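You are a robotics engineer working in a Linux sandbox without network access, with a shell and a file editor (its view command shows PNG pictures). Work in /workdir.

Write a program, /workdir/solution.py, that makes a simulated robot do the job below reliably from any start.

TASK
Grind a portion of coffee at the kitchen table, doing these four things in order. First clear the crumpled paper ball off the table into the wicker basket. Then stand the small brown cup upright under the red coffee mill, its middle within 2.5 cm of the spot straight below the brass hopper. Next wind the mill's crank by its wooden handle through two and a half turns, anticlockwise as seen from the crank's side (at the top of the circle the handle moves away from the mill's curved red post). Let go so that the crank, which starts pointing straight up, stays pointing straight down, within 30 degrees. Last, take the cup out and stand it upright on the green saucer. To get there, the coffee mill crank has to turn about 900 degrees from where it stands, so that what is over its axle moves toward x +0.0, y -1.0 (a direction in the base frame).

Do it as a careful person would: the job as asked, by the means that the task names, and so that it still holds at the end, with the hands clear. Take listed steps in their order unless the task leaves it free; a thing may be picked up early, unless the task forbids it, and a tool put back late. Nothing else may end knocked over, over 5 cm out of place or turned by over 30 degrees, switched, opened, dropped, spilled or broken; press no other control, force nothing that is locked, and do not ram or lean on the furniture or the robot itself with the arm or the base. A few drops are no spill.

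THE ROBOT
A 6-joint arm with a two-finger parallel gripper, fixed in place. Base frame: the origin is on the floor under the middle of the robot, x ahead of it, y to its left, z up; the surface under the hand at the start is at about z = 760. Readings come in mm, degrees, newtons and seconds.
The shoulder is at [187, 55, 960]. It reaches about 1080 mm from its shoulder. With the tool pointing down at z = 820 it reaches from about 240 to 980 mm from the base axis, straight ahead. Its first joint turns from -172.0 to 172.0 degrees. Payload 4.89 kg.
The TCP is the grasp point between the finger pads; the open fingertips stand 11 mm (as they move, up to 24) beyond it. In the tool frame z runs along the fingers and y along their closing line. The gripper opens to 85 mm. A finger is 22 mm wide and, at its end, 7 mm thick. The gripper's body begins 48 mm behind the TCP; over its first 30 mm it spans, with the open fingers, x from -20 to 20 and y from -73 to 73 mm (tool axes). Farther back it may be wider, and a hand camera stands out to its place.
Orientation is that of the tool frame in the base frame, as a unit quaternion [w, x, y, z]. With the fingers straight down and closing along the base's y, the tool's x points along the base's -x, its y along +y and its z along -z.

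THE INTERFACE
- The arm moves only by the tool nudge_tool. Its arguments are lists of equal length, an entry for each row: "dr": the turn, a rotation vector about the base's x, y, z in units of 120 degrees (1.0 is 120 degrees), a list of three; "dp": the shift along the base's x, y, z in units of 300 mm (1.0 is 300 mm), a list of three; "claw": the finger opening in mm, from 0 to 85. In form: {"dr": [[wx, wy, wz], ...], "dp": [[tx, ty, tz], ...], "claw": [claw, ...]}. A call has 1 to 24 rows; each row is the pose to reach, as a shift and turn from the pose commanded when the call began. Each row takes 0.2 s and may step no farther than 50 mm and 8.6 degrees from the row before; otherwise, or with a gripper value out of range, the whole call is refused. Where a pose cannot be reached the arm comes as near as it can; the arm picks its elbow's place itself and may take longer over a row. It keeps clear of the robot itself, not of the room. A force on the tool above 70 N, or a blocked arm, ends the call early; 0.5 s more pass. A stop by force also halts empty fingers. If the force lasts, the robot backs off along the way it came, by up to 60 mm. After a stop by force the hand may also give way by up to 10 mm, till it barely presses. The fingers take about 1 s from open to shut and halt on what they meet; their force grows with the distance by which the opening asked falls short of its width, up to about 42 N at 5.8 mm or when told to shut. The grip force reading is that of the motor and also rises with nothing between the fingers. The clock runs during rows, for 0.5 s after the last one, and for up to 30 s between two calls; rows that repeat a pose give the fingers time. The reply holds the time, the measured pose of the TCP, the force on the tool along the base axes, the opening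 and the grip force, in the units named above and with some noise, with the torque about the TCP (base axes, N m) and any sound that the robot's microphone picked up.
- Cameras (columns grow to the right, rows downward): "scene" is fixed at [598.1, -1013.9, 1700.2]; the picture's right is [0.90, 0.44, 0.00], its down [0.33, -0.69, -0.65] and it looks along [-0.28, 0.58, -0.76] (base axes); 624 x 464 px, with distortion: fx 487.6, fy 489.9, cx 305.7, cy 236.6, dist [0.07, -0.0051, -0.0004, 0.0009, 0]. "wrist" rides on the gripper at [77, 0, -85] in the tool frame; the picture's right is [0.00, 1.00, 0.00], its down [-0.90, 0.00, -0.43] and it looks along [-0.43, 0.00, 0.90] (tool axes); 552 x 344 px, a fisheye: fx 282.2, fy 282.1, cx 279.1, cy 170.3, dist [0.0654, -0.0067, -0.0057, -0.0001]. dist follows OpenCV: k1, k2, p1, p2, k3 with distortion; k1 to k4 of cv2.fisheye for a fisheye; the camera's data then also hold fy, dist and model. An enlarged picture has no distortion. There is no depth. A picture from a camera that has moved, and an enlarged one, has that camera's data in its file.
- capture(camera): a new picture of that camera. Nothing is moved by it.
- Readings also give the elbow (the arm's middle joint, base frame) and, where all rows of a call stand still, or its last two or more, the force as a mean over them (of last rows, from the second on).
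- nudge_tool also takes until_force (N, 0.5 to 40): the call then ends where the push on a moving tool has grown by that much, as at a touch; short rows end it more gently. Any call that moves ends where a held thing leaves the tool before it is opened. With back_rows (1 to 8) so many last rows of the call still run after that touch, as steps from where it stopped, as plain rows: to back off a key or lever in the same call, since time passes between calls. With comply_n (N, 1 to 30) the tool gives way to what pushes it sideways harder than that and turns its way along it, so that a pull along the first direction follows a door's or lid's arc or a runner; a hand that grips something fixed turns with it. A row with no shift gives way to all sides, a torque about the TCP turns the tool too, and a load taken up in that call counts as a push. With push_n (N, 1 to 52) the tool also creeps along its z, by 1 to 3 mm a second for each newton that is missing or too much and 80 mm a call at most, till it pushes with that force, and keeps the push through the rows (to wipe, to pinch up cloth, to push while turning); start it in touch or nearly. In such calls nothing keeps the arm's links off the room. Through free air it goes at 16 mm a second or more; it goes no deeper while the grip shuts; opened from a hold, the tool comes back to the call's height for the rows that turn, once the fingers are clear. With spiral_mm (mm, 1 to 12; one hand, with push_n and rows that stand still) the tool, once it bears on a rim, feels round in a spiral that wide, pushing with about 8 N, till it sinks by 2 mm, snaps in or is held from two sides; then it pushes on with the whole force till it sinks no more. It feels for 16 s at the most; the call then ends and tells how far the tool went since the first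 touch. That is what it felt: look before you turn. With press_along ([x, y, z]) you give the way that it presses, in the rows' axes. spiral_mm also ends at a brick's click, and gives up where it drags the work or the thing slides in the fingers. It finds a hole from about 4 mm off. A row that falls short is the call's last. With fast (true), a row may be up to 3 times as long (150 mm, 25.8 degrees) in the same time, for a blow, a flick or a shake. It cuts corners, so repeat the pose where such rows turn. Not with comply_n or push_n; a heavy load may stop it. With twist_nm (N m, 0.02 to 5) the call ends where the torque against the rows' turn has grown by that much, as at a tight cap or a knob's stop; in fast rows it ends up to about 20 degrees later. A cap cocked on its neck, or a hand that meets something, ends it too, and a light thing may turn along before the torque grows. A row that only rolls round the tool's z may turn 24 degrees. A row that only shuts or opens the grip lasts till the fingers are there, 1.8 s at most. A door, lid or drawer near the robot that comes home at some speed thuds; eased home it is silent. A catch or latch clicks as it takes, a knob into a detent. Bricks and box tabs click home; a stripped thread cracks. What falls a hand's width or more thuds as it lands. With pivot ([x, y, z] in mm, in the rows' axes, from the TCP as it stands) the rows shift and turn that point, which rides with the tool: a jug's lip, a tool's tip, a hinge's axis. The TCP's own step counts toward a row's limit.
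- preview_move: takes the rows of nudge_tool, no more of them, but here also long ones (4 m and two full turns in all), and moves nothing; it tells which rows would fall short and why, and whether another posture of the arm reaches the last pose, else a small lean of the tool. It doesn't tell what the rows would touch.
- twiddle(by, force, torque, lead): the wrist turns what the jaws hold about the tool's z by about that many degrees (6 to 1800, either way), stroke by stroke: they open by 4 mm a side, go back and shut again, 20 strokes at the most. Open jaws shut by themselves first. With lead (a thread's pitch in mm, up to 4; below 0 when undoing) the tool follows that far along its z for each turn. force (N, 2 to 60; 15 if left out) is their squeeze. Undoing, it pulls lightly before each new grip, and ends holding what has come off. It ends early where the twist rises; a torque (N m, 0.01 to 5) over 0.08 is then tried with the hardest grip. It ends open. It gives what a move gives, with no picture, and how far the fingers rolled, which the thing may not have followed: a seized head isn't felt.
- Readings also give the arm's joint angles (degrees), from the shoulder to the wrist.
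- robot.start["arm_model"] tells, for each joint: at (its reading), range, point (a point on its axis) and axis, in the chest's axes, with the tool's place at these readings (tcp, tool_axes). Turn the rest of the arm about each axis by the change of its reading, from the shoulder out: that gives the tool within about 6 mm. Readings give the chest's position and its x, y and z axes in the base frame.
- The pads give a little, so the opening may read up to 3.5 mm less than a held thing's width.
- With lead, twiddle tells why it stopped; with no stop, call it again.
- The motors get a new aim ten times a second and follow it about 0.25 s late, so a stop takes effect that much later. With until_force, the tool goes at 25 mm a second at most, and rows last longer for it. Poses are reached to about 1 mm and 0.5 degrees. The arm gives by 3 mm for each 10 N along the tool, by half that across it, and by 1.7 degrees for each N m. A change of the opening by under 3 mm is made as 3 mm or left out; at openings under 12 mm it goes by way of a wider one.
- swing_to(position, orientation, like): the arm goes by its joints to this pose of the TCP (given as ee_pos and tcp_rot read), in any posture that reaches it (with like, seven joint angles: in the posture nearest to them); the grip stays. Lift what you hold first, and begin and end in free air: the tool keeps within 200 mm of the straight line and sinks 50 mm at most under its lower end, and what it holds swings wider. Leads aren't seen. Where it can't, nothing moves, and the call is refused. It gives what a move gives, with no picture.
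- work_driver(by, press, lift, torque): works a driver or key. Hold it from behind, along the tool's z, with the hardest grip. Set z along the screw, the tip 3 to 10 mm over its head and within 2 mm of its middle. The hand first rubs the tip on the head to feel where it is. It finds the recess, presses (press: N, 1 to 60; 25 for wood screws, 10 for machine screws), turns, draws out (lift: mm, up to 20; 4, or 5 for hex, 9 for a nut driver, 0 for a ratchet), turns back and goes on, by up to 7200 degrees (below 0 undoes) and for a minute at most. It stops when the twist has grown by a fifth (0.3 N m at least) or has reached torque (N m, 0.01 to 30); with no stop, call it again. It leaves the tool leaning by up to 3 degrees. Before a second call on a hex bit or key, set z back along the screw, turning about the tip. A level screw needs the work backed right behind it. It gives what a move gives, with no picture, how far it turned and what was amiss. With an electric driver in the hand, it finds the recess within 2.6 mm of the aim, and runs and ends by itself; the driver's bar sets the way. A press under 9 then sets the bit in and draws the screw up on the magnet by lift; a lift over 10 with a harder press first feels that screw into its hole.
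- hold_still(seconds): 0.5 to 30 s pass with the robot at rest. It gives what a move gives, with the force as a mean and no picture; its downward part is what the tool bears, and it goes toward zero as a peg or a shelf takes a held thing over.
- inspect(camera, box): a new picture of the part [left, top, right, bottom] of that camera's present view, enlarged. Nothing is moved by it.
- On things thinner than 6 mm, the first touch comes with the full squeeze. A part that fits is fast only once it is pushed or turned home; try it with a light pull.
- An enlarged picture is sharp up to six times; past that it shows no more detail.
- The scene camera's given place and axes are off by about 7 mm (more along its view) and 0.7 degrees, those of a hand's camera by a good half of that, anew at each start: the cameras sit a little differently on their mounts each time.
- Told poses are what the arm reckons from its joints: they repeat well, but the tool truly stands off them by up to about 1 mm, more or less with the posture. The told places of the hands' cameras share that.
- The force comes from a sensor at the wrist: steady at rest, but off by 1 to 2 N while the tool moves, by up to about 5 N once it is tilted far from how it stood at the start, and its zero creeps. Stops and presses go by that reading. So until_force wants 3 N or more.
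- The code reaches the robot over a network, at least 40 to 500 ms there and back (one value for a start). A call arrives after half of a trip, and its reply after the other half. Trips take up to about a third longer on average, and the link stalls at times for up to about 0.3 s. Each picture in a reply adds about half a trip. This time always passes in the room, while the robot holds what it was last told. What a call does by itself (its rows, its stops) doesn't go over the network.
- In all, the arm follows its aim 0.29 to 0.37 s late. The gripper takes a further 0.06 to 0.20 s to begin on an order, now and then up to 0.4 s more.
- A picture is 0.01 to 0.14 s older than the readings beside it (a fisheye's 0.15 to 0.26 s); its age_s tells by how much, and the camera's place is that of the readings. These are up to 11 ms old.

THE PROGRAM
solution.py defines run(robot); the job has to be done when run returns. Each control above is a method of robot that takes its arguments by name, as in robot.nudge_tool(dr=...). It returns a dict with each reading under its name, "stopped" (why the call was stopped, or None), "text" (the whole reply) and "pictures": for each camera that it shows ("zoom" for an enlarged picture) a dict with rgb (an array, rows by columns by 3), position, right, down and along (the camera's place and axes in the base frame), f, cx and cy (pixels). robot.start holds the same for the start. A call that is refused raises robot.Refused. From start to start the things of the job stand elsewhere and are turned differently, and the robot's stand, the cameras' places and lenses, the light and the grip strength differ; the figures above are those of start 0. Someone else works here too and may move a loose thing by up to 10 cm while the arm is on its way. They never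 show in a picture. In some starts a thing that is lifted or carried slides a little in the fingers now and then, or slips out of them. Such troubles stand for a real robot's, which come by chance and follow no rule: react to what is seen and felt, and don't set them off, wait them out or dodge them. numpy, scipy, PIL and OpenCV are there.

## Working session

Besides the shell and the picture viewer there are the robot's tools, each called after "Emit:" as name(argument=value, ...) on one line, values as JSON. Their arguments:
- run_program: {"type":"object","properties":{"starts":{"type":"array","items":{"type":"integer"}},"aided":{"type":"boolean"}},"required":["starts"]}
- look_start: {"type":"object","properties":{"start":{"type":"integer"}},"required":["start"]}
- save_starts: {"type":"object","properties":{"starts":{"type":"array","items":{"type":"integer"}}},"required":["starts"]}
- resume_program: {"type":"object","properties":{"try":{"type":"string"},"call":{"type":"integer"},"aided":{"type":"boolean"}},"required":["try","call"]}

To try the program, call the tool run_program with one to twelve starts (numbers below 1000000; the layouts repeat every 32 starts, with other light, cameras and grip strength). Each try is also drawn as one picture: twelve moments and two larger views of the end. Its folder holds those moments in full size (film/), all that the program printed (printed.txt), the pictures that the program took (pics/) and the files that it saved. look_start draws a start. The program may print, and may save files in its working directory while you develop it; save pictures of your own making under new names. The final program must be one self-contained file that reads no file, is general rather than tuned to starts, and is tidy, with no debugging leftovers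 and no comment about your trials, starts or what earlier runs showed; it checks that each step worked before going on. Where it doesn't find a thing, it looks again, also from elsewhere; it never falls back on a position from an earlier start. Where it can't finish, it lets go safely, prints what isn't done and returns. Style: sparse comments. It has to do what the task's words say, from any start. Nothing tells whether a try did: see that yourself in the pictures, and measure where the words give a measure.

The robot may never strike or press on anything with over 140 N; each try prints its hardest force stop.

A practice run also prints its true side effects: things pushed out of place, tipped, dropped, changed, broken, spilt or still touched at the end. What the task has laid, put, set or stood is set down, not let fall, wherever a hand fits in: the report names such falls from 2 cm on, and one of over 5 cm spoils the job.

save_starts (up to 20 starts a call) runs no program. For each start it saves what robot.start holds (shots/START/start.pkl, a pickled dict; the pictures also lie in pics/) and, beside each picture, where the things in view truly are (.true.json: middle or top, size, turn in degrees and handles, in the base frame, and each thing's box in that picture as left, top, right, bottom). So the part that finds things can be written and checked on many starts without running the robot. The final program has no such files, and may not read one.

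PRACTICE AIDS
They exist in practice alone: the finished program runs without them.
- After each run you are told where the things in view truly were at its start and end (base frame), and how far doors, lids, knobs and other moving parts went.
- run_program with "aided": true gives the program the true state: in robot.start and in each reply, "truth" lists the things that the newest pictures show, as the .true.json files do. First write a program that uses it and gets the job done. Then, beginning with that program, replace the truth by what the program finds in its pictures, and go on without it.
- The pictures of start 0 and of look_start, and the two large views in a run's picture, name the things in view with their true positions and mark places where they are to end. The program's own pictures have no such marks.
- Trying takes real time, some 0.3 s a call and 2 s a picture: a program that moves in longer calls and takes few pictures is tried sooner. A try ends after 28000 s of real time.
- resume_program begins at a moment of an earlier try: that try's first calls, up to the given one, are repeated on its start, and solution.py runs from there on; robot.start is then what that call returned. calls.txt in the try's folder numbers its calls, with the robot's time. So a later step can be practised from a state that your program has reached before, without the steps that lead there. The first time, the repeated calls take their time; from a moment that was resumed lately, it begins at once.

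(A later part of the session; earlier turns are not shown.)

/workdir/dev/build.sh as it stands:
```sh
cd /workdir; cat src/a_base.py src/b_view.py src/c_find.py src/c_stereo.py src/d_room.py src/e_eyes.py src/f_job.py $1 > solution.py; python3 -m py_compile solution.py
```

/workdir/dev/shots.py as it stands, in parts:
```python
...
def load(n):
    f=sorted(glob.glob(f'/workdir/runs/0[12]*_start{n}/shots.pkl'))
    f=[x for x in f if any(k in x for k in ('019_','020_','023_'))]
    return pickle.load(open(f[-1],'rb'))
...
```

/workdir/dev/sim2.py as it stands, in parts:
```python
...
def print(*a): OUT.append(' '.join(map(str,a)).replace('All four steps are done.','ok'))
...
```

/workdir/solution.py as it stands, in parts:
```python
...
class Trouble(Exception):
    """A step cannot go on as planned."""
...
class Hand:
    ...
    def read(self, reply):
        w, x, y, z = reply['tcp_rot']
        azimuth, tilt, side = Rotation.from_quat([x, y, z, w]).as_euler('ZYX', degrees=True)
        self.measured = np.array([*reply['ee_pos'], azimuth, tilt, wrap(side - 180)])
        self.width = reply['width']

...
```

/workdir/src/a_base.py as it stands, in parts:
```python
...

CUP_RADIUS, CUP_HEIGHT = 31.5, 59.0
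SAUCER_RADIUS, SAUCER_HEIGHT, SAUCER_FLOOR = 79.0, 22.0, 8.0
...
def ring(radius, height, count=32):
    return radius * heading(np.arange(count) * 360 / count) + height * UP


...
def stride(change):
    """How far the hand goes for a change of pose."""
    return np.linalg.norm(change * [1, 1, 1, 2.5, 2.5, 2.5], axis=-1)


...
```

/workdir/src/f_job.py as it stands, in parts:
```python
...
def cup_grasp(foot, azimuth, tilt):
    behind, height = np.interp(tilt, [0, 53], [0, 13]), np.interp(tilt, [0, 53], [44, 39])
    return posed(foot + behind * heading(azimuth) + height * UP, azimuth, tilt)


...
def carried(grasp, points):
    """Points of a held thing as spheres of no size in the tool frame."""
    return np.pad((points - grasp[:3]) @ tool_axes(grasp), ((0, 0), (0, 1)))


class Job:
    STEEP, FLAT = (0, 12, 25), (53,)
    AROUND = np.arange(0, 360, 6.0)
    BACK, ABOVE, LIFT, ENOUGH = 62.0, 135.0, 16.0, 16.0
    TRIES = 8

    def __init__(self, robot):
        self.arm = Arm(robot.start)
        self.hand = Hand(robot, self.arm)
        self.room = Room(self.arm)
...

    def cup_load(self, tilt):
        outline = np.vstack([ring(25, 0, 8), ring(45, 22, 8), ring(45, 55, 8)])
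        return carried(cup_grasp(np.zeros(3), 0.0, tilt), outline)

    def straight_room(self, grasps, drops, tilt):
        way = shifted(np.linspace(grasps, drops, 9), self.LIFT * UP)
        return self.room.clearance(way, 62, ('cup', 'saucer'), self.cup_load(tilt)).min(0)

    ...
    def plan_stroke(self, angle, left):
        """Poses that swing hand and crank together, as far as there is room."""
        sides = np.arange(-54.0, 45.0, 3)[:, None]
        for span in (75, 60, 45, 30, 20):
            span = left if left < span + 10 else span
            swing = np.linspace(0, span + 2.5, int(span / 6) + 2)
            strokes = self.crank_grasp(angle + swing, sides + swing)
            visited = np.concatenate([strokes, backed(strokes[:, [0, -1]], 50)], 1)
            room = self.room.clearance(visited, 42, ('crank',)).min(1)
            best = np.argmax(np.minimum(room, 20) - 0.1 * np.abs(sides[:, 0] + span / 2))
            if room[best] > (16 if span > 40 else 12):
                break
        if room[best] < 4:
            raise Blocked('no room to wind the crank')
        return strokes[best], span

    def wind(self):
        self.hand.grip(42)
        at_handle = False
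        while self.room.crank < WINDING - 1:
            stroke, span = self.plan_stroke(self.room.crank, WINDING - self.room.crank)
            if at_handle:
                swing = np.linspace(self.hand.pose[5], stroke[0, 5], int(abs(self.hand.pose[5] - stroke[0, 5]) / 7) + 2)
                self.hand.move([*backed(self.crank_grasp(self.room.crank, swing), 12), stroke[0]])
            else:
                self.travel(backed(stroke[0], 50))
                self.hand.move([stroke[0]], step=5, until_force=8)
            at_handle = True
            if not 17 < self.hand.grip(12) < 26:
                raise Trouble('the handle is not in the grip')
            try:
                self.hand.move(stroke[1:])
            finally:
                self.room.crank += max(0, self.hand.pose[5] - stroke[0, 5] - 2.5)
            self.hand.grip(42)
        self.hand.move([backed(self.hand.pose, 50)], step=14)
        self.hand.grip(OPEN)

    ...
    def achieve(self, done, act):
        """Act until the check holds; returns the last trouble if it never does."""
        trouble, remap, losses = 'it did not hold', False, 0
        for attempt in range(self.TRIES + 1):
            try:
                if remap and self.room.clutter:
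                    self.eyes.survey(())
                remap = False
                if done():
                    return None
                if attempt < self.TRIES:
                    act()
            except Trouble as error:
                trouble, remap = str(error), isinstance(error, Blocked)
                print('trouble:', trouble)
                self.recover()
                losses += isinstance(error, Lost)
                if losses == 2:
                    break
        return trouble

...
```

```bash
cd /workdir; cat src/b_view.py src/c_find.py src/c_stereo.py
```

```text
# ---------------------------------------------------------------- pictures

def ramp(value, low, high):
    return np.clip((value - low) / (high - low), 0, 1)


def blur(image, sigma):
    return cv2.GaussianBlur(image, (0, 0), sigma)


def pick(image, pixels):
    """Interpolated image values at pixel places; zero outside the image."""
    places = pixels.reshape(-1, pixels.shape[-2], 2).astype(np.float32)
    return cv2.remap(image, places, None, cv2.INTER_LINEAR).reshape(pixels.shape[:-1] + image.shape[2:])


def greyness(red, blue):
    return ramp(blue, 0.1, 0.4) * ramp(blue, 1.05, 0.8) * ramp(red, 0.3, 0.1) * ramp(red, -0.6, -0.4)


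# How much a pixel has each look, from its redness, blueness and lightness against the table's.
LOOKS = {
    'red': lambda r, b, l: ramp(r, 0.3, 0.6),
    'brass': lambda r, b, l: ramp(-b, 0.2, 0.6) * ramp(r, -0.2, -0.1) * ramp(r, 0.5, 0.3),
    'green': lambda r, b, l: ramp(-r, 0.06, 0.18) * ramp(-l, 0.2, 0.5) * ramp(-b, -0.3, 0.1),
    'grey': lambda r, b, l: greyness(r, b),
    'white': lambda r, b, l: greyness(r, b) * ramp(b, 0.1, 0.45) * ramp(l, -0.7, -0.2),
    'dark': lambda r, b, l: ramp(-l, 0.2, 1.0),
    'brown': lambda r, b, l: blur(ramp(r, 0.03, 0.3) * ramp(-l, 0.1, 0.6), 0.7),
    'woven': lambda r, b, l: ramp(blur(np.abs(l - blur(l, 3)), 2), 0.03, 0.1) * ramp(r, -0.12, 0) * ramp(r, 0.5, 0.3),
}


class View:
    """One picture with its camera; clear marks the pixels that nothing known hides."""

    def __init__(self, data, cast=None):
        self.told = np.array(data['position'], float), np.array([data[k] for k in ('right', 'down', 'along')]).T
        self.position, self.axes = self.told
        self.focal = data['f'], data.get('fy', data['f'])
        self.centre = data['cx'], data['cy']
        self.fisheye = data.get('model') == 'fisheye'
        self.dist = np.array(data.get('dist', np.zeros(5)), float)

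        colour = blur(np.asarray(data['rgb'], np.float32), 0.6)
        r, g, b = cv2.split(np.log(colour + 6))
        tones = np.dstack([r - g, b - g, g])
        wood = (np.abs(r - g - 0.35) < 0.3) & (np.abs(b - g + 0.7) < 0.45) & (g > np.median(g))
        self.table = np.median(tones[wood] if wood.any() else tones.reshape(-1, 3), 0)
        if cast is not None:
            self.table[:2] = cast
        self.tones, self.rgb = tones - self.table, np.rint(colour).astype(np.uint8)
        self.clear = np.pad(np.ones(g.shape, np.uint8)[2:-2, 2:-2], 2)

    def colours(self, pixels):
        return pick(self.rgb, pixels) / np.exp(self.table[2])

    def sees(self, pixels):
        return pick(self.clear, pixels) > 0

    def look(self, name):
        return LOOKS[name](*cv2.split(self.tones))

    def mask(self, points):
        cv2.fillConvexPoly(self.clear, cv2.convexHull(self.project(points).astype(np.int32)), 0)

    def remount(self, error):
        """Correct the told camera pose by a shift and a small turn in the camera's own axes."""
        position, axes = self.told
        self.position, self.axes = position + axes @ error[:3], axes @ turn(error[3:], 1.0)

    def project(self, points):
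        x, y, z = np.moveaxis((points - self.position) @ self.axes, -1, 0)
        if self.fisheye:
            r = np.sqrt(x * x + y * y) + 1e-9
            t = np.arctan2(r, z)
            scale = t * np.polyval([*self.dist[3::-1], 1], np.minimum(t, 1.4) ** 2) / r
            u, v = x * scale, y * scale
        else:
            k1, k2, p1, p2, k3 = self.dist
            x, y = x / np.maximum(z, 1), y / np.maximum(z, 1)
            r2 = np.minimum(x * x + y * y, 2)
            scale = np.polyval([k3, k2, k1, 1], r2)
            u = x * scale + 2 * p1 * x * y + p2 * (r2 + 2 * x * x)
            v = y * scale + 2 * p2 * x * y + p1 * (r2 + 2 * y * y)
        return np.stack([u * self.focal[0] + self.centre[0], v * self.focal[1] + self.centre[1]], -1)


def finger_shapes(opening):
    """Corners in the tool frame of the parts of the hand that its camera sees."""
    half, tip = opening / 2, np.interp(opening, [30, 60, OPEN], [26, 22, 14])
    finger = [(half + y, z) for y in (-2, 11) for z in (tip, tip - 45)]
    link = [(half, tip - 38), (half + 27, tip - 38), (80, -62), (18, -62), (half - 14, tip - 44)]
    return [np.array([(x, side * y, z) for x in (-13, 13) for y, z in part])
            for side in (-1, 1) for part in (finger, link)]


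# ---------------------------------------------------------------- finding things

def strip(x0, x1, y0, y1):
    return np.mgrid[x0:x1 + 1, y0:y1 + 1].reshape(2, -1).T


def patch(inner, outer):
    places = strip(-outer, outer, -outer, outer)
    size = np.hypot(*places.T)
    return places[(size >= inner) & (size <= outer)]


def mirrored(places):
    return np.vstack([places, places * [-1, 1]])


# Each layer of a template is a look, a height, the places that it covers and a weight.
TEMPLATES = {
    'mill': [('red', 8, strip(-30, 30, 60, 190), 0.45), ('red', 8, mirrored(strip(48, 70, 55, 195)), -0.3),
             ('red', 150, np.vstack([patch(0, 28), strip(-10, 10, 30, 90)]), 0.35),
             ('red', 150, mirrored(strip(48, 75, -40, 10)), -0.3), ('red', 80, patch(0, 10) + [0, 116], 0.15),
             ('brass', 240, patch(15, 46), 0.3), ('red', 240, patch(0, 46), -0.3)],
    'saucer': [('green', 18, patch(45, 74), 1.0), ('green', 18, patch(84, 100), -1.0)],
    'basket': [('woven', 92, patch(88, 110), 0.6), ('woven', 50, patch(75, 95), 0.4),
               ('woven', 92, patch(122, 140), -0.6), ('woven', 9, patch(0, 55), -0.4)],
    'cup': [('grey', 58, patch(16, 29), 1.0), ('grey', 58, patch(33, 42), -1.0),
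            ('dark', 20, patch(0, 16), 0.3), ('white', 20, patch(0, 16), -0.3)],
    'ball': [('white', 22, patch(0, 23), 1.0), ('white', 22, patch(35, 46), -1.0),
             ('dark', 22, patch(0, 18), -0.7), ('red', 22, patch(0, 42), -2.0)],
}

# Each outline is the points of a convex solid and the change of tones from outside to inside, if that is known.
OUTLINES = {
    'mill': [(ring(51.1, 247, 48), None),
             (np.array([(x, y, z) for x in (-34.5, 34.5) for y in (56, 200) for z in (0, 11.4)]), (1, 0, 0))],
    'saucer': [(ring(78, 20, 48), (-1, -0.3, -0.5))],
    'cup': [(ring(30.2, 58.5), (-0.8, 0.8, 0))],
}


def score_map(views, template, centre, span, step, yaws=(0.0,)):
    """A template's score for each yaw and each foot within span of centre, and those feet."""
    def grid(reach):
        return centre + step * np.moveaxis(np.mgrid[-reach:reach + 1, -reach:reach + 1, 0:1][..., 0], 0, -1)

    feet = grid(int(span / step))
    scores = np.zeros((len(yaws), *feet.shape[:2]), np.float32)
    for look, height, places, weight in template:
        margin = int(np.hypot(*places.T).max() / step) + 1
        level, shown, seen = grid(int(span / step) + margin) + height * UP, 0, 0
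        for view in views:
            pixels = view.project(level)
            clear = view.sees(pixels).astype(np.float32)
            shown, seen = shown + clear * pick(view.look(look), pixels), seen + clear
        images = np.array([shown, seen]) / np.maximum(seen, max(1, len(views) / 5))
        for score, yaw in zip(scores, yaws):
            rows, columns = np.rint(places @ turn(UP, yaw)[:2, :2].T / step).astype(int).T + margin
            size = 2 * margin + 1
            kernel = (np.bincount(rows * size + columns, minlength=size * size) / len(places)).astype(np.float32)
            share, cover = (cv2.matchTemplate(image, kernel.reshape(size, size), cv2.TM_CCORR) for image in images)
            score += weight * (share + (weight < 0) * np.maximum(0.4 - cover, 0)) / np.maximum(cover, 0.4)
    return scores, feet


def match(views, template, centre, span, step, yaws=(0.0,), bias=None):
    """The best score of a template near centre, and the thing standing there."""
    scores, feet = score_map(views, template, centre, span, step, yaws)
    if bias:
        scores += bias(feet)
    k, i, j = np.unravel_index(np.argmax(scores), scores.shape)
    return scores[k, i, j], Thing(feet[i, j], yaws[k])


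def search(views, template, centre, span, step):
    """Like match, but close rivals are also judged by their clearest pictures, since glare spoils some."""
    def merit(rival):
        score, foot = rival
        return score + np.sort([match([view], template, foot, step, step)[0] for view in views])[-3:].mean()

    (scores,), feet = score_map(views, template, centre, span, step)
    peaks = (scores == ndimage.maximum_filter(scores, 15)) & (scores >= scores.max() - 0.2)
    rivals = sorted(zip(scores[peaks], feet[peaks]), key=lambda rival: -rival[0])[:8]
    score, foot = max(rivals, key=merit) if len(rivals) > 1 else rivals[0]
    return score, Thing(foot)


def edges(view, thing, outline, reach, count=60):
    """Points along an outline, their normals and nearest edges in the picture, and how many points were in sight."""
    corners, tones = outline
    pixels = view.project(thing.world(corners))
    loop = cv2.convexHull(pixels.astype(np.float32), returnPoints=False)[:, 0]
    loop = np.append(loop, loop[0])
    run = np.append(0, np.cumsum(gap(pixels[loop[1:]], pixels[loop[:-1]])))
    points = np.column_stack([np.interp(np.linspace(0, run[-1], count, False), run, c) for c in corners[loop].T])
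    pixels = view.project(thing.world(points))
    zoom = max(1, view.focal[0] / np.linalg.norm(thing.world(points.mean(0)) - view.position))
    normals = zoom * unit(np.roll(pixels, -1, 0) - np.roll(pixels, 1, 0) + 1e-9)[:, ::-1] * [1, -1]
    offsets = np.arange(-reach - 1, reach + 1.1, 0.25)
    probes = pixels[:, None] + offsets[:, None] * normals[:, None]
    colour, tone = (values[:, :-8] - values[:, 8:] for values in (view.colours(probes), pick(view.tones, probes)))
    change, offsets = np.linalg.norm(colour, axis=-1), offsets[4:-4]
    if tones:
        change *= ramp(tone @ tones, 0, 0.1)
    best = np.argmax(change * (1 - 0.4 * np.abs(offsets) / reach), 1)
    strength = change[np.arange(count), best]
    weights = np.maximum(change - 0.6 * strength[:, None], 0) * (np.abs(offsets - offsets[best, None]) < 1.3) + 1e-9
    shift = (weights * offsets).sum(1) / weights.sum(1)
    visible = view.sees(probes).all(1)
    found = visible & (strength > 0.1) & (np.abs(shift) < reach - 0.5)
    return points[found], normals[found] / zoom ** 2, (pixels + shift[:, None] * normals)[found], visible.sum()


def fit(views, things, mount=None):
    """Move things, and the camera's mount if one is given, till their outlines lie on edges.

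    Returns the mount and the share of each thing's visible outline that does.
    """
    def place(values):
        for thing, (x, y, yaw) in zip(things.values(), values[6:].reshape(-1, 3)):
            thing.foot[:2], thing.yaw = (x, y), yaw
        for view in views if mount is not None else ():
            view.remount(values[:6])

    def misses(values):
        place(values)
        return [((view.project(things[name].world(points)) - pixels) * normals).sum(1)
                for view, name, points, normals, pixels, _ in seen]

    values = np.concatenate([np.zeros(6) if mount is None else mount, *([*t.foot[:2], t.yaw] for t in things.values())])
    prior = np.append(np.zeros(6), values[6:])
    slack = np.concatenate([[3] * 3, [0.25] * 3, *([30, 30, 30 if name == 'mill' else 0.01] for name in things)])
    for reach in (6, 4, 2.5):
        seen = [(view, name, *edges(view, thing, outline, reach))
                for view in views for name, thing in things.items() for outline in OUTLINES[name]]
        for _ in range(3):
            miss = np.concatenate(misses(values))
            weight = 1 / (1 + (4 * miss / reach) ** 2)
            slopes = np.array([np.concatenate(misses(values + step)) - miss for step in 0.01 * np.diag(slack)]) / 0.01
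            values = values - slack * np.linalg.solve((slopes * weight) @ slopes.T + np.eye(len(slack)),
                                                      slopes @ (weight * miss) + (values - prior) / slack)
        place(values)
    counts = {name: np.zeros(2) for name in things}
    for (_, name, *_, visible), miss in zip(seen, misses(values)):
        counts[name] += [np.sum(np.abs(miss) < 1.3), visible]
    return values[:6], {name: good / max(visible, 20) for name, (good, visible) in counts.items()}


def best_bar(views, points, ways, beside):
    """Of brown bars through points at each whole degree, the one that shows best and its lead over the others."""
    total, seen = 0, 0
    for view in views:
        across = beside * unit(np.cross(ways, points - view.position))
        pixels = view.project(np.stack([points, points + across, points - across]))
        middle, left, right = pick(view.look('brown'), pixels)
        clear = view.sees(pixels).all(0)
        total += (clear * np.maximum(middle - np.maximum(left, right), -0.1)).sum(-1)
        seen += clear.sum(-1)
    scores = ndimage.gaussian_filter1d(total / np.maximum(seen, points.shape[1] * len(views) / 3), 3, mode='wrap')
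    best = np.argmax(scores)
    return float(best), scores[best] - max(scores[np.abs(wrap(np.arange(360) - best)) > 25].max(), 0)


def cup_yaw(views, foot):
    radii, heights = np.array([(37, 50), (41, 50), (45, 48), (48, 44), (50, 38), (49, 31)], float).T[..., None]
    points = foot + radii * heading(np.arange(360.0))[:, None] + heights * UP
    return best_bar(views, points, np.gradient(points, axis=1), 7)


def crank_angle(views, mill):
    points = mill.world(crank_handle(np.arange(360.0)[:, None], np.arange(76.0, 126, 6)))
    return best_bar(views, points, heading(mill.yaw), 17)


# ---------------------------------------------------------------- other things on the table

class Overhead:
    """A picture redrawn as by a camera at the same place that looks straight down."""
    FOCAL, HALF = 240, 400
    WINDOW = 2 * strip(-2, 2, -2, 2).astype(np.int16)

    def __init__(self, view):
        self.position = view.position
        cells = np.arange(-self.HALF, self.HALF, 8) + 3.5
        sparse = view.project(view.position + np.dstack(np.broadcast_arrays(cells, cells[:, None], -self.FOCAL)))
        pixels = cv2.resize(sparse.astype(np.float32), None, fx=8, fy=8)
        colour = blur(view.colours(pixels), 0.8)
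        clear = cv2.erode(view.sees(pixels).astype(np.uint8), np.ones((9, 9)))
        edge = cv2.Canny(cv2.convertScaleAbs(colour, alpha=100), 22, 50, L2gradient=True) * clear
        self.edges = np.argwhere(edge)[::3, ::-1][:20000]
        texture = np.clip(np.rint(150 * (colour - blur(colour, 3.5))), -127, 127)
        comb = np.array([1, 0] * 4 + [1], np.float32)
        self.texture = texture.astype(np.int8)
        self.scale = clear / (np.sqrt(cv2.sepFilter2D(np.einsum('ijk,ijk->ij', texture, texture), -1, comb, comb)) + 4.5)

    def patches(self, cells):
        cells = cells.astype(np.int16)
        places = (np.tile(cells, len(self.WINDOW)) + self.WINDOW.ravel()).reshape(len(cells), -1, 2)
        return (cv2.remap(self.texture, places, None, cv2.INTER_NEAREST).reshape(len(cells), -1).astype(np.float32),
                cv2.remap(self.scale, cells[None], None, cv2.INTER_NEAREST)[0])

    def blank_at(self, points):
        """Whether the picture shows only an even surface where the points would be."""
        cells = (points - self.position)[:, :2] * self.FOCAL / (self.position[2] - points[:, 2:]) + self.HALF
        return ndimage.map_coordinates(self.scale, cells.T[::-1], order=0) > 1 / 30

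    def edge_points(self, others):
        """Places in the room of this picture's edges, where two other pictures clearly show the same patch."""
        if not len(self.edges) or len(others) < 2:
            return np.zeros((0, 3))
        own, scale = self.patches(self.edges)
        top = self.position[2] - TABLE
        depths = 1 / np.linspace(1 / (top + 30), 1 / (top - TALLEST), 110)
        slopes = (self.edges - self.HALF) / self.FOCAL
        agree = np.zeros((len(others), len(depths), len(own)), np.float32)
        for other, scores in zip(others, agree):
            apart = self.position - other.position
            for depth, score in zip(depths, scores):
                cells = (apart[:2] + depth * slopes) * self.FOCAL / (depth - apart[2]) + self.HALF
                patches, scales = other.patches(np.rint(cells))
                score[:] = np.einsum('ij,ij->i', own, patches) * scale * scales
        agree = np.sort(agree, 0)[-2:].mean(0)
        best = agree.argmax(0)
        rival = np.where(np.abs(np.arange(len(depths))[:, None] - best) > 4, agree, -1).max(0)
        points = self.position + depths[best, None] * np.column_stack([slopes, -np.ones(len(own))])
        return points[agree.max(0) > np.maximum(0.7, rival + 0.03)]


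class Clutter:
    """Distances to whatever else stands on the table, taken as solid from each edge seen down to the table."""
    CELL, FAR, SQUASH = 5.0, 24, np.array([1, 1, 0.5])
    OWN = {'cup': (60, 85), 'ball': (42, 60), 'saucer': (92, 70), 'basket': (128, TALLEST)}

    def __init__(self, views, room):
        points = self.agreed_edges(views)
        other = (points[:, 2] > TABLE + 12) & (room.to_mill(points, True) > 35) & (gap(points, room.arm.base) > 280)
        for name, (radius, top) in self.OWN.items():
            other &= (gap(points, room.things[name].foot) > radius) | (points[:, 2] > TABLE + top)
        points = points[other]
        tree = cKDTree(points * self.SQUASH)
        groups = (tree.query_ball_point(point, 9) for point in tree.data)
        points = np.array([points[group].mean(0) for group in groups if len(group) >= 4]).reshape(-1, 3)
        points[:, 2] += 0.3 * np.maximum(points[:, 2] - TABLE - 120, 0)  # the top of a tall thing is easily missed
        self.points = points

        feet = np.array([thing.foot for thing in room.things.values()])
        self.corner = np.append(feet[:, :2].min(0) - 380, TABLE)
        size = (np.append(np.ptp(feet[:, :2], axis=0) + 760, 1.3 * TALLEST + 120) // self.CELL).astype(int)
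        cells = np.rint((points - self.corner) / self.CELL).astype(int)
        cells = cells[np.all((cells >= 0) & (cells < size), 1)]
        tops = np.full(size[:2], -1)
        np.maximum.at(tops, tuple(cells[:, :2].T), cells[:, 2])
        self.squares = np.full(size, self.FAR ** 2, np.uint16)
        for level in range(tops.max() + 1):
            across = cv2.distanceTransform((tops < level).astype(np.uint8), cv2.DIST_L2, cv2.DIST_MASK_PRECISE)
            above = self.squares[..., level:level + self.FAR]
            rise = np.arange(above.shape[2], dtype=np.uint16)
            np.minimum(above, np.rint(np.minimum(across, self.FAR) ** 2).astype(np.uint16)[..., None] + rise ** 2, above)

    def agreed_edges(self, views):
        """The edge points that three pictures agree on and no two gainsay."""
        clouds, redrawn = [], lru_cache(9)(Overhead)
        for view in views:
            own, *nearest = map(redrawn, sorted(views, key=lambda other: gap(other.position, view.position))[:6])
            clouds.append(own.edge_points(nearest) * self.SQUASH)
        points = np.vstack(clouds)
        votes = sum(cKDTree(cloud).query(points, distance_upper_bound=7)[0] < 7 for cloud in clouds)
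        points = points[votes >= 3] / self.SQUASH
        return points[sum(redrawn(view).blank_at(points) for view in views[::-1]) < 2]

    def distance(self, points):
        cells = np.clip(np.rint((points - self.corner) / self.CELL).astype(int), 0, np.array(self.squares.shape) - 1)
        return self.CELL * np.sqrt(self.squares[cells[..., 0], cells[..., 1], cells[..., 2]], dtype=float)
```

```bash
cd /workdir; python3 - <<'E'
import pickle,numpy as np,glob,re
for f in sorted(glob.glob('runs/0[23]*/shots.pkl')):
    try: d=pickle.load(open(f,'rb'))
    except Exception as e: continue
    L=[x for x in d['log'] if x[2] is not None]
    i=0;out=[]
    while i<len(L)-3:
        if L[i][2]>80 and 50<L[i+1][2]<69 and abs(L[i+2][2]-L[i+1][2])<3 and L[i+1][1][2]<830:
            j=i+2;ws=[]
            while j<len(L) and L[j][2]<72 and j<i+12:
                c=L[j][5].get('coffee cup')
                ws.append(f"{L[j][2]:.1f}"+(f"/{L[j][1][2]-c[0][2]:.0f}" if c else ''));j+=1
            out.append(' '.join(ws)); i=j
        else: i+=1
    print(f.split('/')[1],' | '.join(out))
E
```

```text
020_start12 61.9/13 61.9/13 61.9/12 61.9/12 61.9/12 61.9/12 | 59.9/11 59.9/10 59.9/11 59.9/10 59.6/10 59.6/9 | 59.9/11 59.9/10 59.9/11 59.9/10 59.6/10 59.6/10 | 64.8/14 64.8/14 64.8/15 64.8/14 64.8/14 64.8/14
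020_start3 62.0/14 62.0/14 62.0/14 62.0/14 62.0/14 62.0/14 | 59.6/10 59.6/10 60.4/11 60.4/12 60.4/11 60.4/11 60.4/12 60.4/12 60.4/11 60.4/11 | 59.6/10 59.6/10 60.4/11 60.4/11 60.4/11 60.4/11 60.4/11 60.4/11 60.4/11 60.4/11 | 64.0/12 64.3/12 64.0/12 64.3/12 64.3/12 64.3/12
020_start4 64.8/14 64.8/14 64.8/14 64.8/14 64.8/14 64.8/14 | 59.2/10 59.2/10 59.2/10 59.2/10 59.2/10 59.2/10 | 59.6/11 59.6/11 59.6/11 59.6/11 59.2/11 59.2/11 | 65.2/14 65.2/13 65.2/14 65.2/14 65.2/14 65.2/14
020_start5 65.4/15 65.4/15 65.4/15 65.4/16 65.4/16 65.4/16 | 58.9/10 58.9/10 58.9/9 58.9/9 58.5/10 58.5/10 | 58.9/10 58.9/9 58.9/9 58.9/10 58.9/10 58.9/10 | 65.0/15 65.0/14 65.0/14 65.0/14 65.0/14 65.0/14
020_start6 64.8/14 64.8/14 64.8/14 64.8/13 64.8/14 64.8/14 | 58.9/10 58.9/10 58.9/10 58.9/10 58.9/10 58.9/10 | 58.0/10 58.0/10 57.6/10 57.6/10 57.6/9 57.6/9 | 64.8/15 64.0/14 62.8/15 62.8/15 62.4/16 62.4/16
020_start7 58.8/10 58.8/10 58.8/10 58.8/10 58.8/10 58.8/10 | 58.5/10 58.5/10 58.5/10 58.5/10 58.5/10 58.5/10 | 65.3/15 65.3/15 64.9/15 64.9/15 64.9/15 64.9/15
023_start10 62.1/15 62.1/15 62.1/15 62.1/15 62.1/15 | 58.4/10 58.4/10 59.1/17 59.1/16 59.1/16 59.1/16 | 58.4/11 58.4/10 58.4/10 58.4/10 58.4/10 | 58.4/11 58.4/11 58.4/10 58.4/11 58.4/11 | 65.1/14 65.1/14 65.1/14 65.1/15 65.1/15
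023_start13 59.5/10 59.5/10 59.5/10 59.1/10 59.1/10 | 59.5/10 59.5/11 59.5/10 59.5/10 59.5/10 | 65.3/14 65.3/14 65.3/14 65.3/14 65.3/14
023_start14 63.6/15 63.6/15 63.6/14 63.6/15 63.6/15 | 60.1/10 60.1/10 60.1/10 60.1/11 60.1/11 | 59.3/10 59.3/10 59.3/9 59.3/10 59.3/10 | 65.1/14 65.1/14 65.1/13 65.1/14 65.1/14
023_start15 58.8/10 58.8/10 58.8/9 58.5/10 58.5/9 | 58.5/10 58.5/10 58.5/10 58.0/9 58.0/9 | 64.8/15 64.8/15 64.8/15 64.8/15 64.8/15 64.8/15
023_start19 63.6/16 63.6/15 63.6/15 63.6/15 63.6/15 | 60.1/11 60.1/10 60.1/11 60.1/10 60.1/10 | 59.6/10 59.6/10 59.6/10 59.2/9 59.2/9 | 63.6/15 63.6/14 63.6/15 63.6/15 63.6/15
023_start21 64.8/15 64.8/15 64.8/15 64.8/15 64.8/15 | 59.5/11 59.5/10 59.5/10 59.5/11 59.5/11 | 59.5/10 59.5/10 59.5/10 59.5/10 59.5/10 | 65.1/14 65.1/14 65.1/15 65.1/15 65.1/15
023_start22 59.3/10 59.3/11 59.3/10 59.3/10 59.3/10 | 58.8/10 58.8/10 58.8/9 58.8/10 58.8/10 | 65.3/14 65.3/14 65.3/14 65.3/14 65.3/14
023_start25 64.8/15 64.8/14 64.8/14 64.8/14 64.8/14 | 59.8/10 59.8/10 59.8/10 59.8/10 59.8/10 | 59.0/10 59.0/11 59.0/10 59.0/10 59.0/10 | 64.8/13 64.8/12 60.5/11 60.5/11 60.5/11
023_start28 64.9/15 64.9/15 64.9/15 64.9/15 64.9/15 | 59.6/10 59.6/10 59.6/10 59.6/10 59.6/10 | 60.1/11 60.1/10 60.1/10 60.1/11 60.1/11 | 64.9/14 64.9/14 64.9/14 64.9/14 64.9/14
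023_start31 58.4/10 58.4/10 58.4/10 58.4/11 58.4/11 | 58.8/11 58.8/11 58.8/11 58.4/10 58.4/10 | 62.0/13 62.0/13 62.0/13 62.0/13 62.0/13
023_start8 59.6/10 59.6/10 59.6/10 59.6/10 59.6/10 | 59.2/10 59.2/10 59.2/10 59.2/10 59.2/10 | 65.2/14 65.2/14 65.2/14 65.2/15 65.2/15
023_start9 64.6/16 64.6/15 64.0/16 64.0/16 64.0/16 | 59.5/10 59.5/10 59.5/10 59.5/10 59.5/10 | 60.2/11 60.2/11 60.2/11 60.2/11 60.2/11 | 65.3/14 65.3/14 65.3/14 65.3/14 65.3/14Traceback (most recent call last):
  File "<stdin>", line 5, in <module>
KeyError: 'log'
```

```bash
cd /workdir; python3 - <<'E'
import pickle,numpy as np,glob,re
for f in sorted(glob.glob('runs/02[4-9]*/shots.pkl')+glob.glob('runs/03*/shots.pkl')):
    try: d=pickle.load(open(f,'rb')); d['log']
    except Exception as e: continue
    L=[x for x in d['log'] if x[2] is not None]
    i=0;out=[]
    while i<len(L)-3:
        if L[i][2]>80 and 50<L[i+1][2]<69 and abs(L[i+2][2]-L[i+1][2])<3 and L[i+1][1][2]<830:
            j=i+2;ws=[];last=None
            while j<len(L) and L[j][2]<72 and j<i+12:
                c=L[j][5].get('coffee cup')
                h=L[j][1][2]-c[0][2] if c else 0
                if last is None or abs(L[j][2]-last[0])>0.5 or abs(h-last[1])>2.5:
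                    ws.append(f"{L[j][2]:.1f}"+(f"/{h:.0f}" if c else '')); last=(L[j][2],h)
                j+=1
            if len(ws)>1: out.append(' '.join(ws))
            i=j
        else: i+=1
    print(f.split('/')[1],' | '.join(out))
E
```

```text
025_start0 
026_start0 59.2/11 58.3/9 | 63.2/13 54.7/11
026_start16 59.2/11 60.0/12
026_start18 
030_start18 
030_start20 
030_start23 59.2/11 60.3/13
030_start24 
030_start26 
030_start27 
031_start135 
032_start140 59.1 60.1
032_start141 58.8 57.2 | 58.8 57.7
032_start142 58.3 57.7 | 59.2 57.7
032_start143 63.9 62.7
032_start144 
032_start145 59.6 57.2
032_start146 
032_start147 
032_start148 
032_start149 
032_start150 
032_start151 
033_start0 63.2/13 58.9/10 58.3/11 | 58.3/11 59.2/12 | 64.1/13 62.8/11
033_start1 
033_start2 
033_start3 
033_start4 
033_start5 65.0/14 63.8/14 62.7/15
034_start1 58.8/10 59.6/12 | 58.8/10 57.2/8
034_start10 64.9/14 63.9/15
034_start16 59.2/10 57.3/7
034_start23 64.0/14 62.4/28 56.8/48
034_start25 59.0/10 60.5/13 59.8/11
034_start3 59.2/10 57.6/8 | 63.2/13 62.4/12
034_start6 59.2/10 57.6/9
034_start7 58.5/11 57.5/9 | 65.3/14 64.3/14
```

```bash
cd /workdir; cp -r src src_before_tidy; python3 - <<'E'
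import re
def sub(f,a,b):
    s=open(f).read(); assert s.count(a)==1,(f,a,s.count(a)); open(f,'w').write(s.replace(a,b))
sub('src/f_job.py',"                print('trouble:', trouble)\n","")
sub('src/c_stereo.py',"        self.points = points\n","")
E
cat >> dev/tail_log.py <<'E'
_init=Trouble.__init__
def _tinit(s,*a): _init(s,*a); print('trouble:',*a)
Trouble.__init__=_tinit
E
sh dev/build.sh; awk 'length>120{print FILENAME":"FNR": "length": "$0}' src/*.py; python3 -m pyflakes solution.py 2>&1 | head; python3 - <<'E'
import ast,collections,re
s=open('/workdir/solution.py').read()
c=collections.Counter(re.findall(r'[A-Za-z_]\w*',s))
t=ast.parse(s)
names=set()
for n in ast.walk(t):
    if isinstance(n,(ast.FunctionDef,ast.ClassDef)): names.add(n.name)
    if isinstance(n,ast.Name) and isinstance(n.ctx,ast.Store): names.add(n.id)
    if isinstance(n,ast.Attribute) and isinstance(n.ctx,ast.Store): names.add(n.attr)
    if isinstance(n,ast.arg): names.add(n.arg)
print([n for n in names if c[n]<2])
# unused locals
for f in ast.walk(t):
    if isinstance(f,ast.FunctionDef):
        st={n.id for n in ast.walk(f) if isinstance(n,ast.Name) and isinstance(n.ctx,ast.Store)}|{a.arg for a in f.args.args}
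        ld={n.id for n in ast.walk(f) if isinstance(n,ast.Name) and isinstance(n.ctx,ast.Load)}
        if st-ld-{'_'}: print(f.name,st-ld-{'_'})
at={n.attr for n in ast.walk(t) if isinstance(n,ast.Attribute) and isinstance(n.ctx,ast.Store)}-{n.attr for n in ast.walk(t) if isinstance(n,ast.Attribute) and isinstance(n.ctx,ast.Load)}
print(at)
E
```

```text
src/a_base.py:168: 123:         reached &= (joints[..., 1] > np.interp(pan, *self.LEAST_LIFT)) & (pan > np.interp(joints[..., 1], *self.LEAST_PAN))
src/c_stereo.py:22: 121:         self.scale = clear / (np.sqrt(cv2.sepFilter2D(np.einsum('ijk,ijk->ij', texture, texture), -1, comb, comb)) + 4.5)
src/c_stereo.py:85: 121:             np.minimum(above, np.rint(np.minimum(across, self.FAR) ** 2).astype(np.uint16)[..., None] + rise ** 2, above)
src/e_eyes.py:158: 124:         score = 2 * np.minimum(room, 28) + np.minimum(sight, 35) - 0.3 * poses[:, 4] - 0.02 * stride(poses - self.hand.pose)
python3.13: No module named pyflakes
['CUP_RADIUS']
score_map {'score'}
cup_load {'self'}
wind {'span'}
set()
```

```bash
cd /workdir; python3 - <<'E'
def sub(f,a,b,n=1):
    s=open(f).read(); assert s.count(a)==n,(f,a,s.count(a)); open(f,'w').write(s.replace(a,b))
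sub('src/a_base.py',"CUP_RADIUS, CUP_HEIGHT = 31.5, 59.0","CUP_HEIGHT = 59.0")
sub('src/a_base.py',"""        reached &= (joints[..., 1] > np.interp(pan, *self.LEAST_LIFT)) & (pan > np.interp(joints[..., 1], *self.LEAST_PAN))
""","""        reached &= joints[..., 1] > np.interp(pan, *self.LEAST_LIFT)
        reached &= pan > np.interp(joints[..., 1], *self.LEAST_PAN)
""")
sub('src/c_stereo.py',"""        self.scale = clear / (np.sqrt(cv2.sepFilter2D(np.einsum('ijk,ijk->ij', texture, texture), -1, comb, comb)) + 4.5)
""","""        energy = cv2.sepFilter2D(np.einsum('ijk,ijk->ij', texture, texture), -1, comb, comb)
        self.scale = clear / (np.sqrt(energy) + 4.5)
""")
sub('src/c_stereo.py',"""            above = self.squares[..., level:level + self.FAR]
            rise = np.arange(above.shape[2], dtype=np.uint16)
            np.minimum(above, np.rint(np.minimum(across, self.FAR) ** 2).astype(np.uint16)[..., None] + rise ** 2, above)
""","""            flat = np.rint(np.minimum(across, self.FAR) ** 2).astype(np.uint16)
            above = self.squares[..., level:level + self.FAR]
            np.minimum(above, flat[..., None] + np.arange(above.shape[2], dtype=np.uint16) ** 2, above)
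""")
sub('src/e_eyes.py',"""        score = 2 * np.minimum(room, 28) + np.minimum(sight, 35) - 0.3 * poses[:, 4] - 0.02 * stride(poses - self.hand.pose)
""","""        effort = 0.3 * poses[:, 4] + 0.02 * stride(poses - self.hand.pose)
        score = 2 * np.minimum(room, 28) + np.minimum(sight, 35) - effort
""")
sub('src/f_job.py',"        return strokes[best], span\n","        return strokes[best]\n")
sub('src/f_job.py',"            stroke, span = self.plan_stroke(","            stroke = self.plan_stroke(")
sub('src/f_job.py',"""    def cup_load(self, tilt):
        outline = np.vstack([ring(25, 0, 8), ring(45, 22, 8), ring(45, 55, 8)])
        return carried(cup_grasp(np.zeros(3), 0.0, tilt), outline)

""","")
sub('src/f_job.py',"""class Job:
    STEEP""","""def cup_load(tilt):
    outline = np.vstack([ring(25, 0, 8), ring(45, 22, 8), ring(45, 55, 8)])
    return carried(cup_grasp(np.zeros(3), 0.0, tilt), outline)


class Job:
    STEEP""")
sub('src/f_job.py',"self.cup_load(","cup_load(",3)
E
sh dev/build.sh; awk 'length>120' solution.py; grep -n "#" solution.py | head -40; grep -n "CUP_RADIUS\|plan_stroke\|cup_load" dev/*.py | head; cp solution.py final_v1.py; wc solution.py
```

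```text
43:# ---------------------------------------------------------------- geometry
131:# ---------------------------------------------------------------- arm and hand
136:    # The upper arm stays off the robot's mast with this least lift for a pan, and this least pan for a lift.
240:# ---------------------------------------------------------------- pictures
260:# How much a pixel has each look, from its redness, blueness and lightness against the table's.
337:# ---------------------------------------------------------------- finding things
353:# Each layer of a template is a look, a height, the places that it covers and a weight.
368:# Each outline is the points of a convex solid and the change of tones from outside to inside, if that is known.
510:# ---------------------------------------------------------------- other things on the table
579:        points[:, 2] += 0.3 * np.maximum(points[:, 2] - TABLE - 120, 0)  # the top of a tall thing is easily missed
611:# ---------------------------------------------------------------- free room
739:# ---------------------------------------------------------------- looking
746:    # The height to aim at, the distance to look from, the search step and the least score.
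806:    # ---- the whole table
876:    # ---- one thing
970:# ---------------------------------------------------------------- the job
1007:    # ---- moving about
1089:    # ---- the ball
1123:    # ---- the cup
1229:    # ---- the crank
1278:    # ---- all of it
dev/solution_before_memory.py:21:CUP_RADIUS, CUP_HEIGHT = 31.5, 59.0
dev/solution_before_memory.py:1063:    def cup_load(self, tilt):
dev/solution_before_memory.py:1069:        return self.room.clearance(way, 62, ('cup', 'saucer'), self.cup_load(tilt)).min(0)
dev/solution_before_memory.py:1077:                stops, between = self.room.low_route(start, goal, 62, ('cup',), self.cup_load(grasp[4]))
dev/solution_before_memory.py:1151:        with self.carrying('cup', grasp, (50, 69), self.cup_load(grasp[4])):
dev/solution_before_memory.py:1172:    def plan_stroke(self, angle, left):
dev/solution_before_memory.py:1192:            stroke, span = self.plan_stroke(self.room.crank, WINDING - self.room.crank)
dev/t4.py:14:explain(j,shifted(g,16*UP),62,('cup',),j.cup_load(53))
dev/t4.py:16:explain(j,shifted(g,16*UP),62,('cup',),j.cup_load(53))
dev/t5.py:6:        try: st,span=j.plan_stroke(a,900-a)
 1321  7654 64997 solution.py
```

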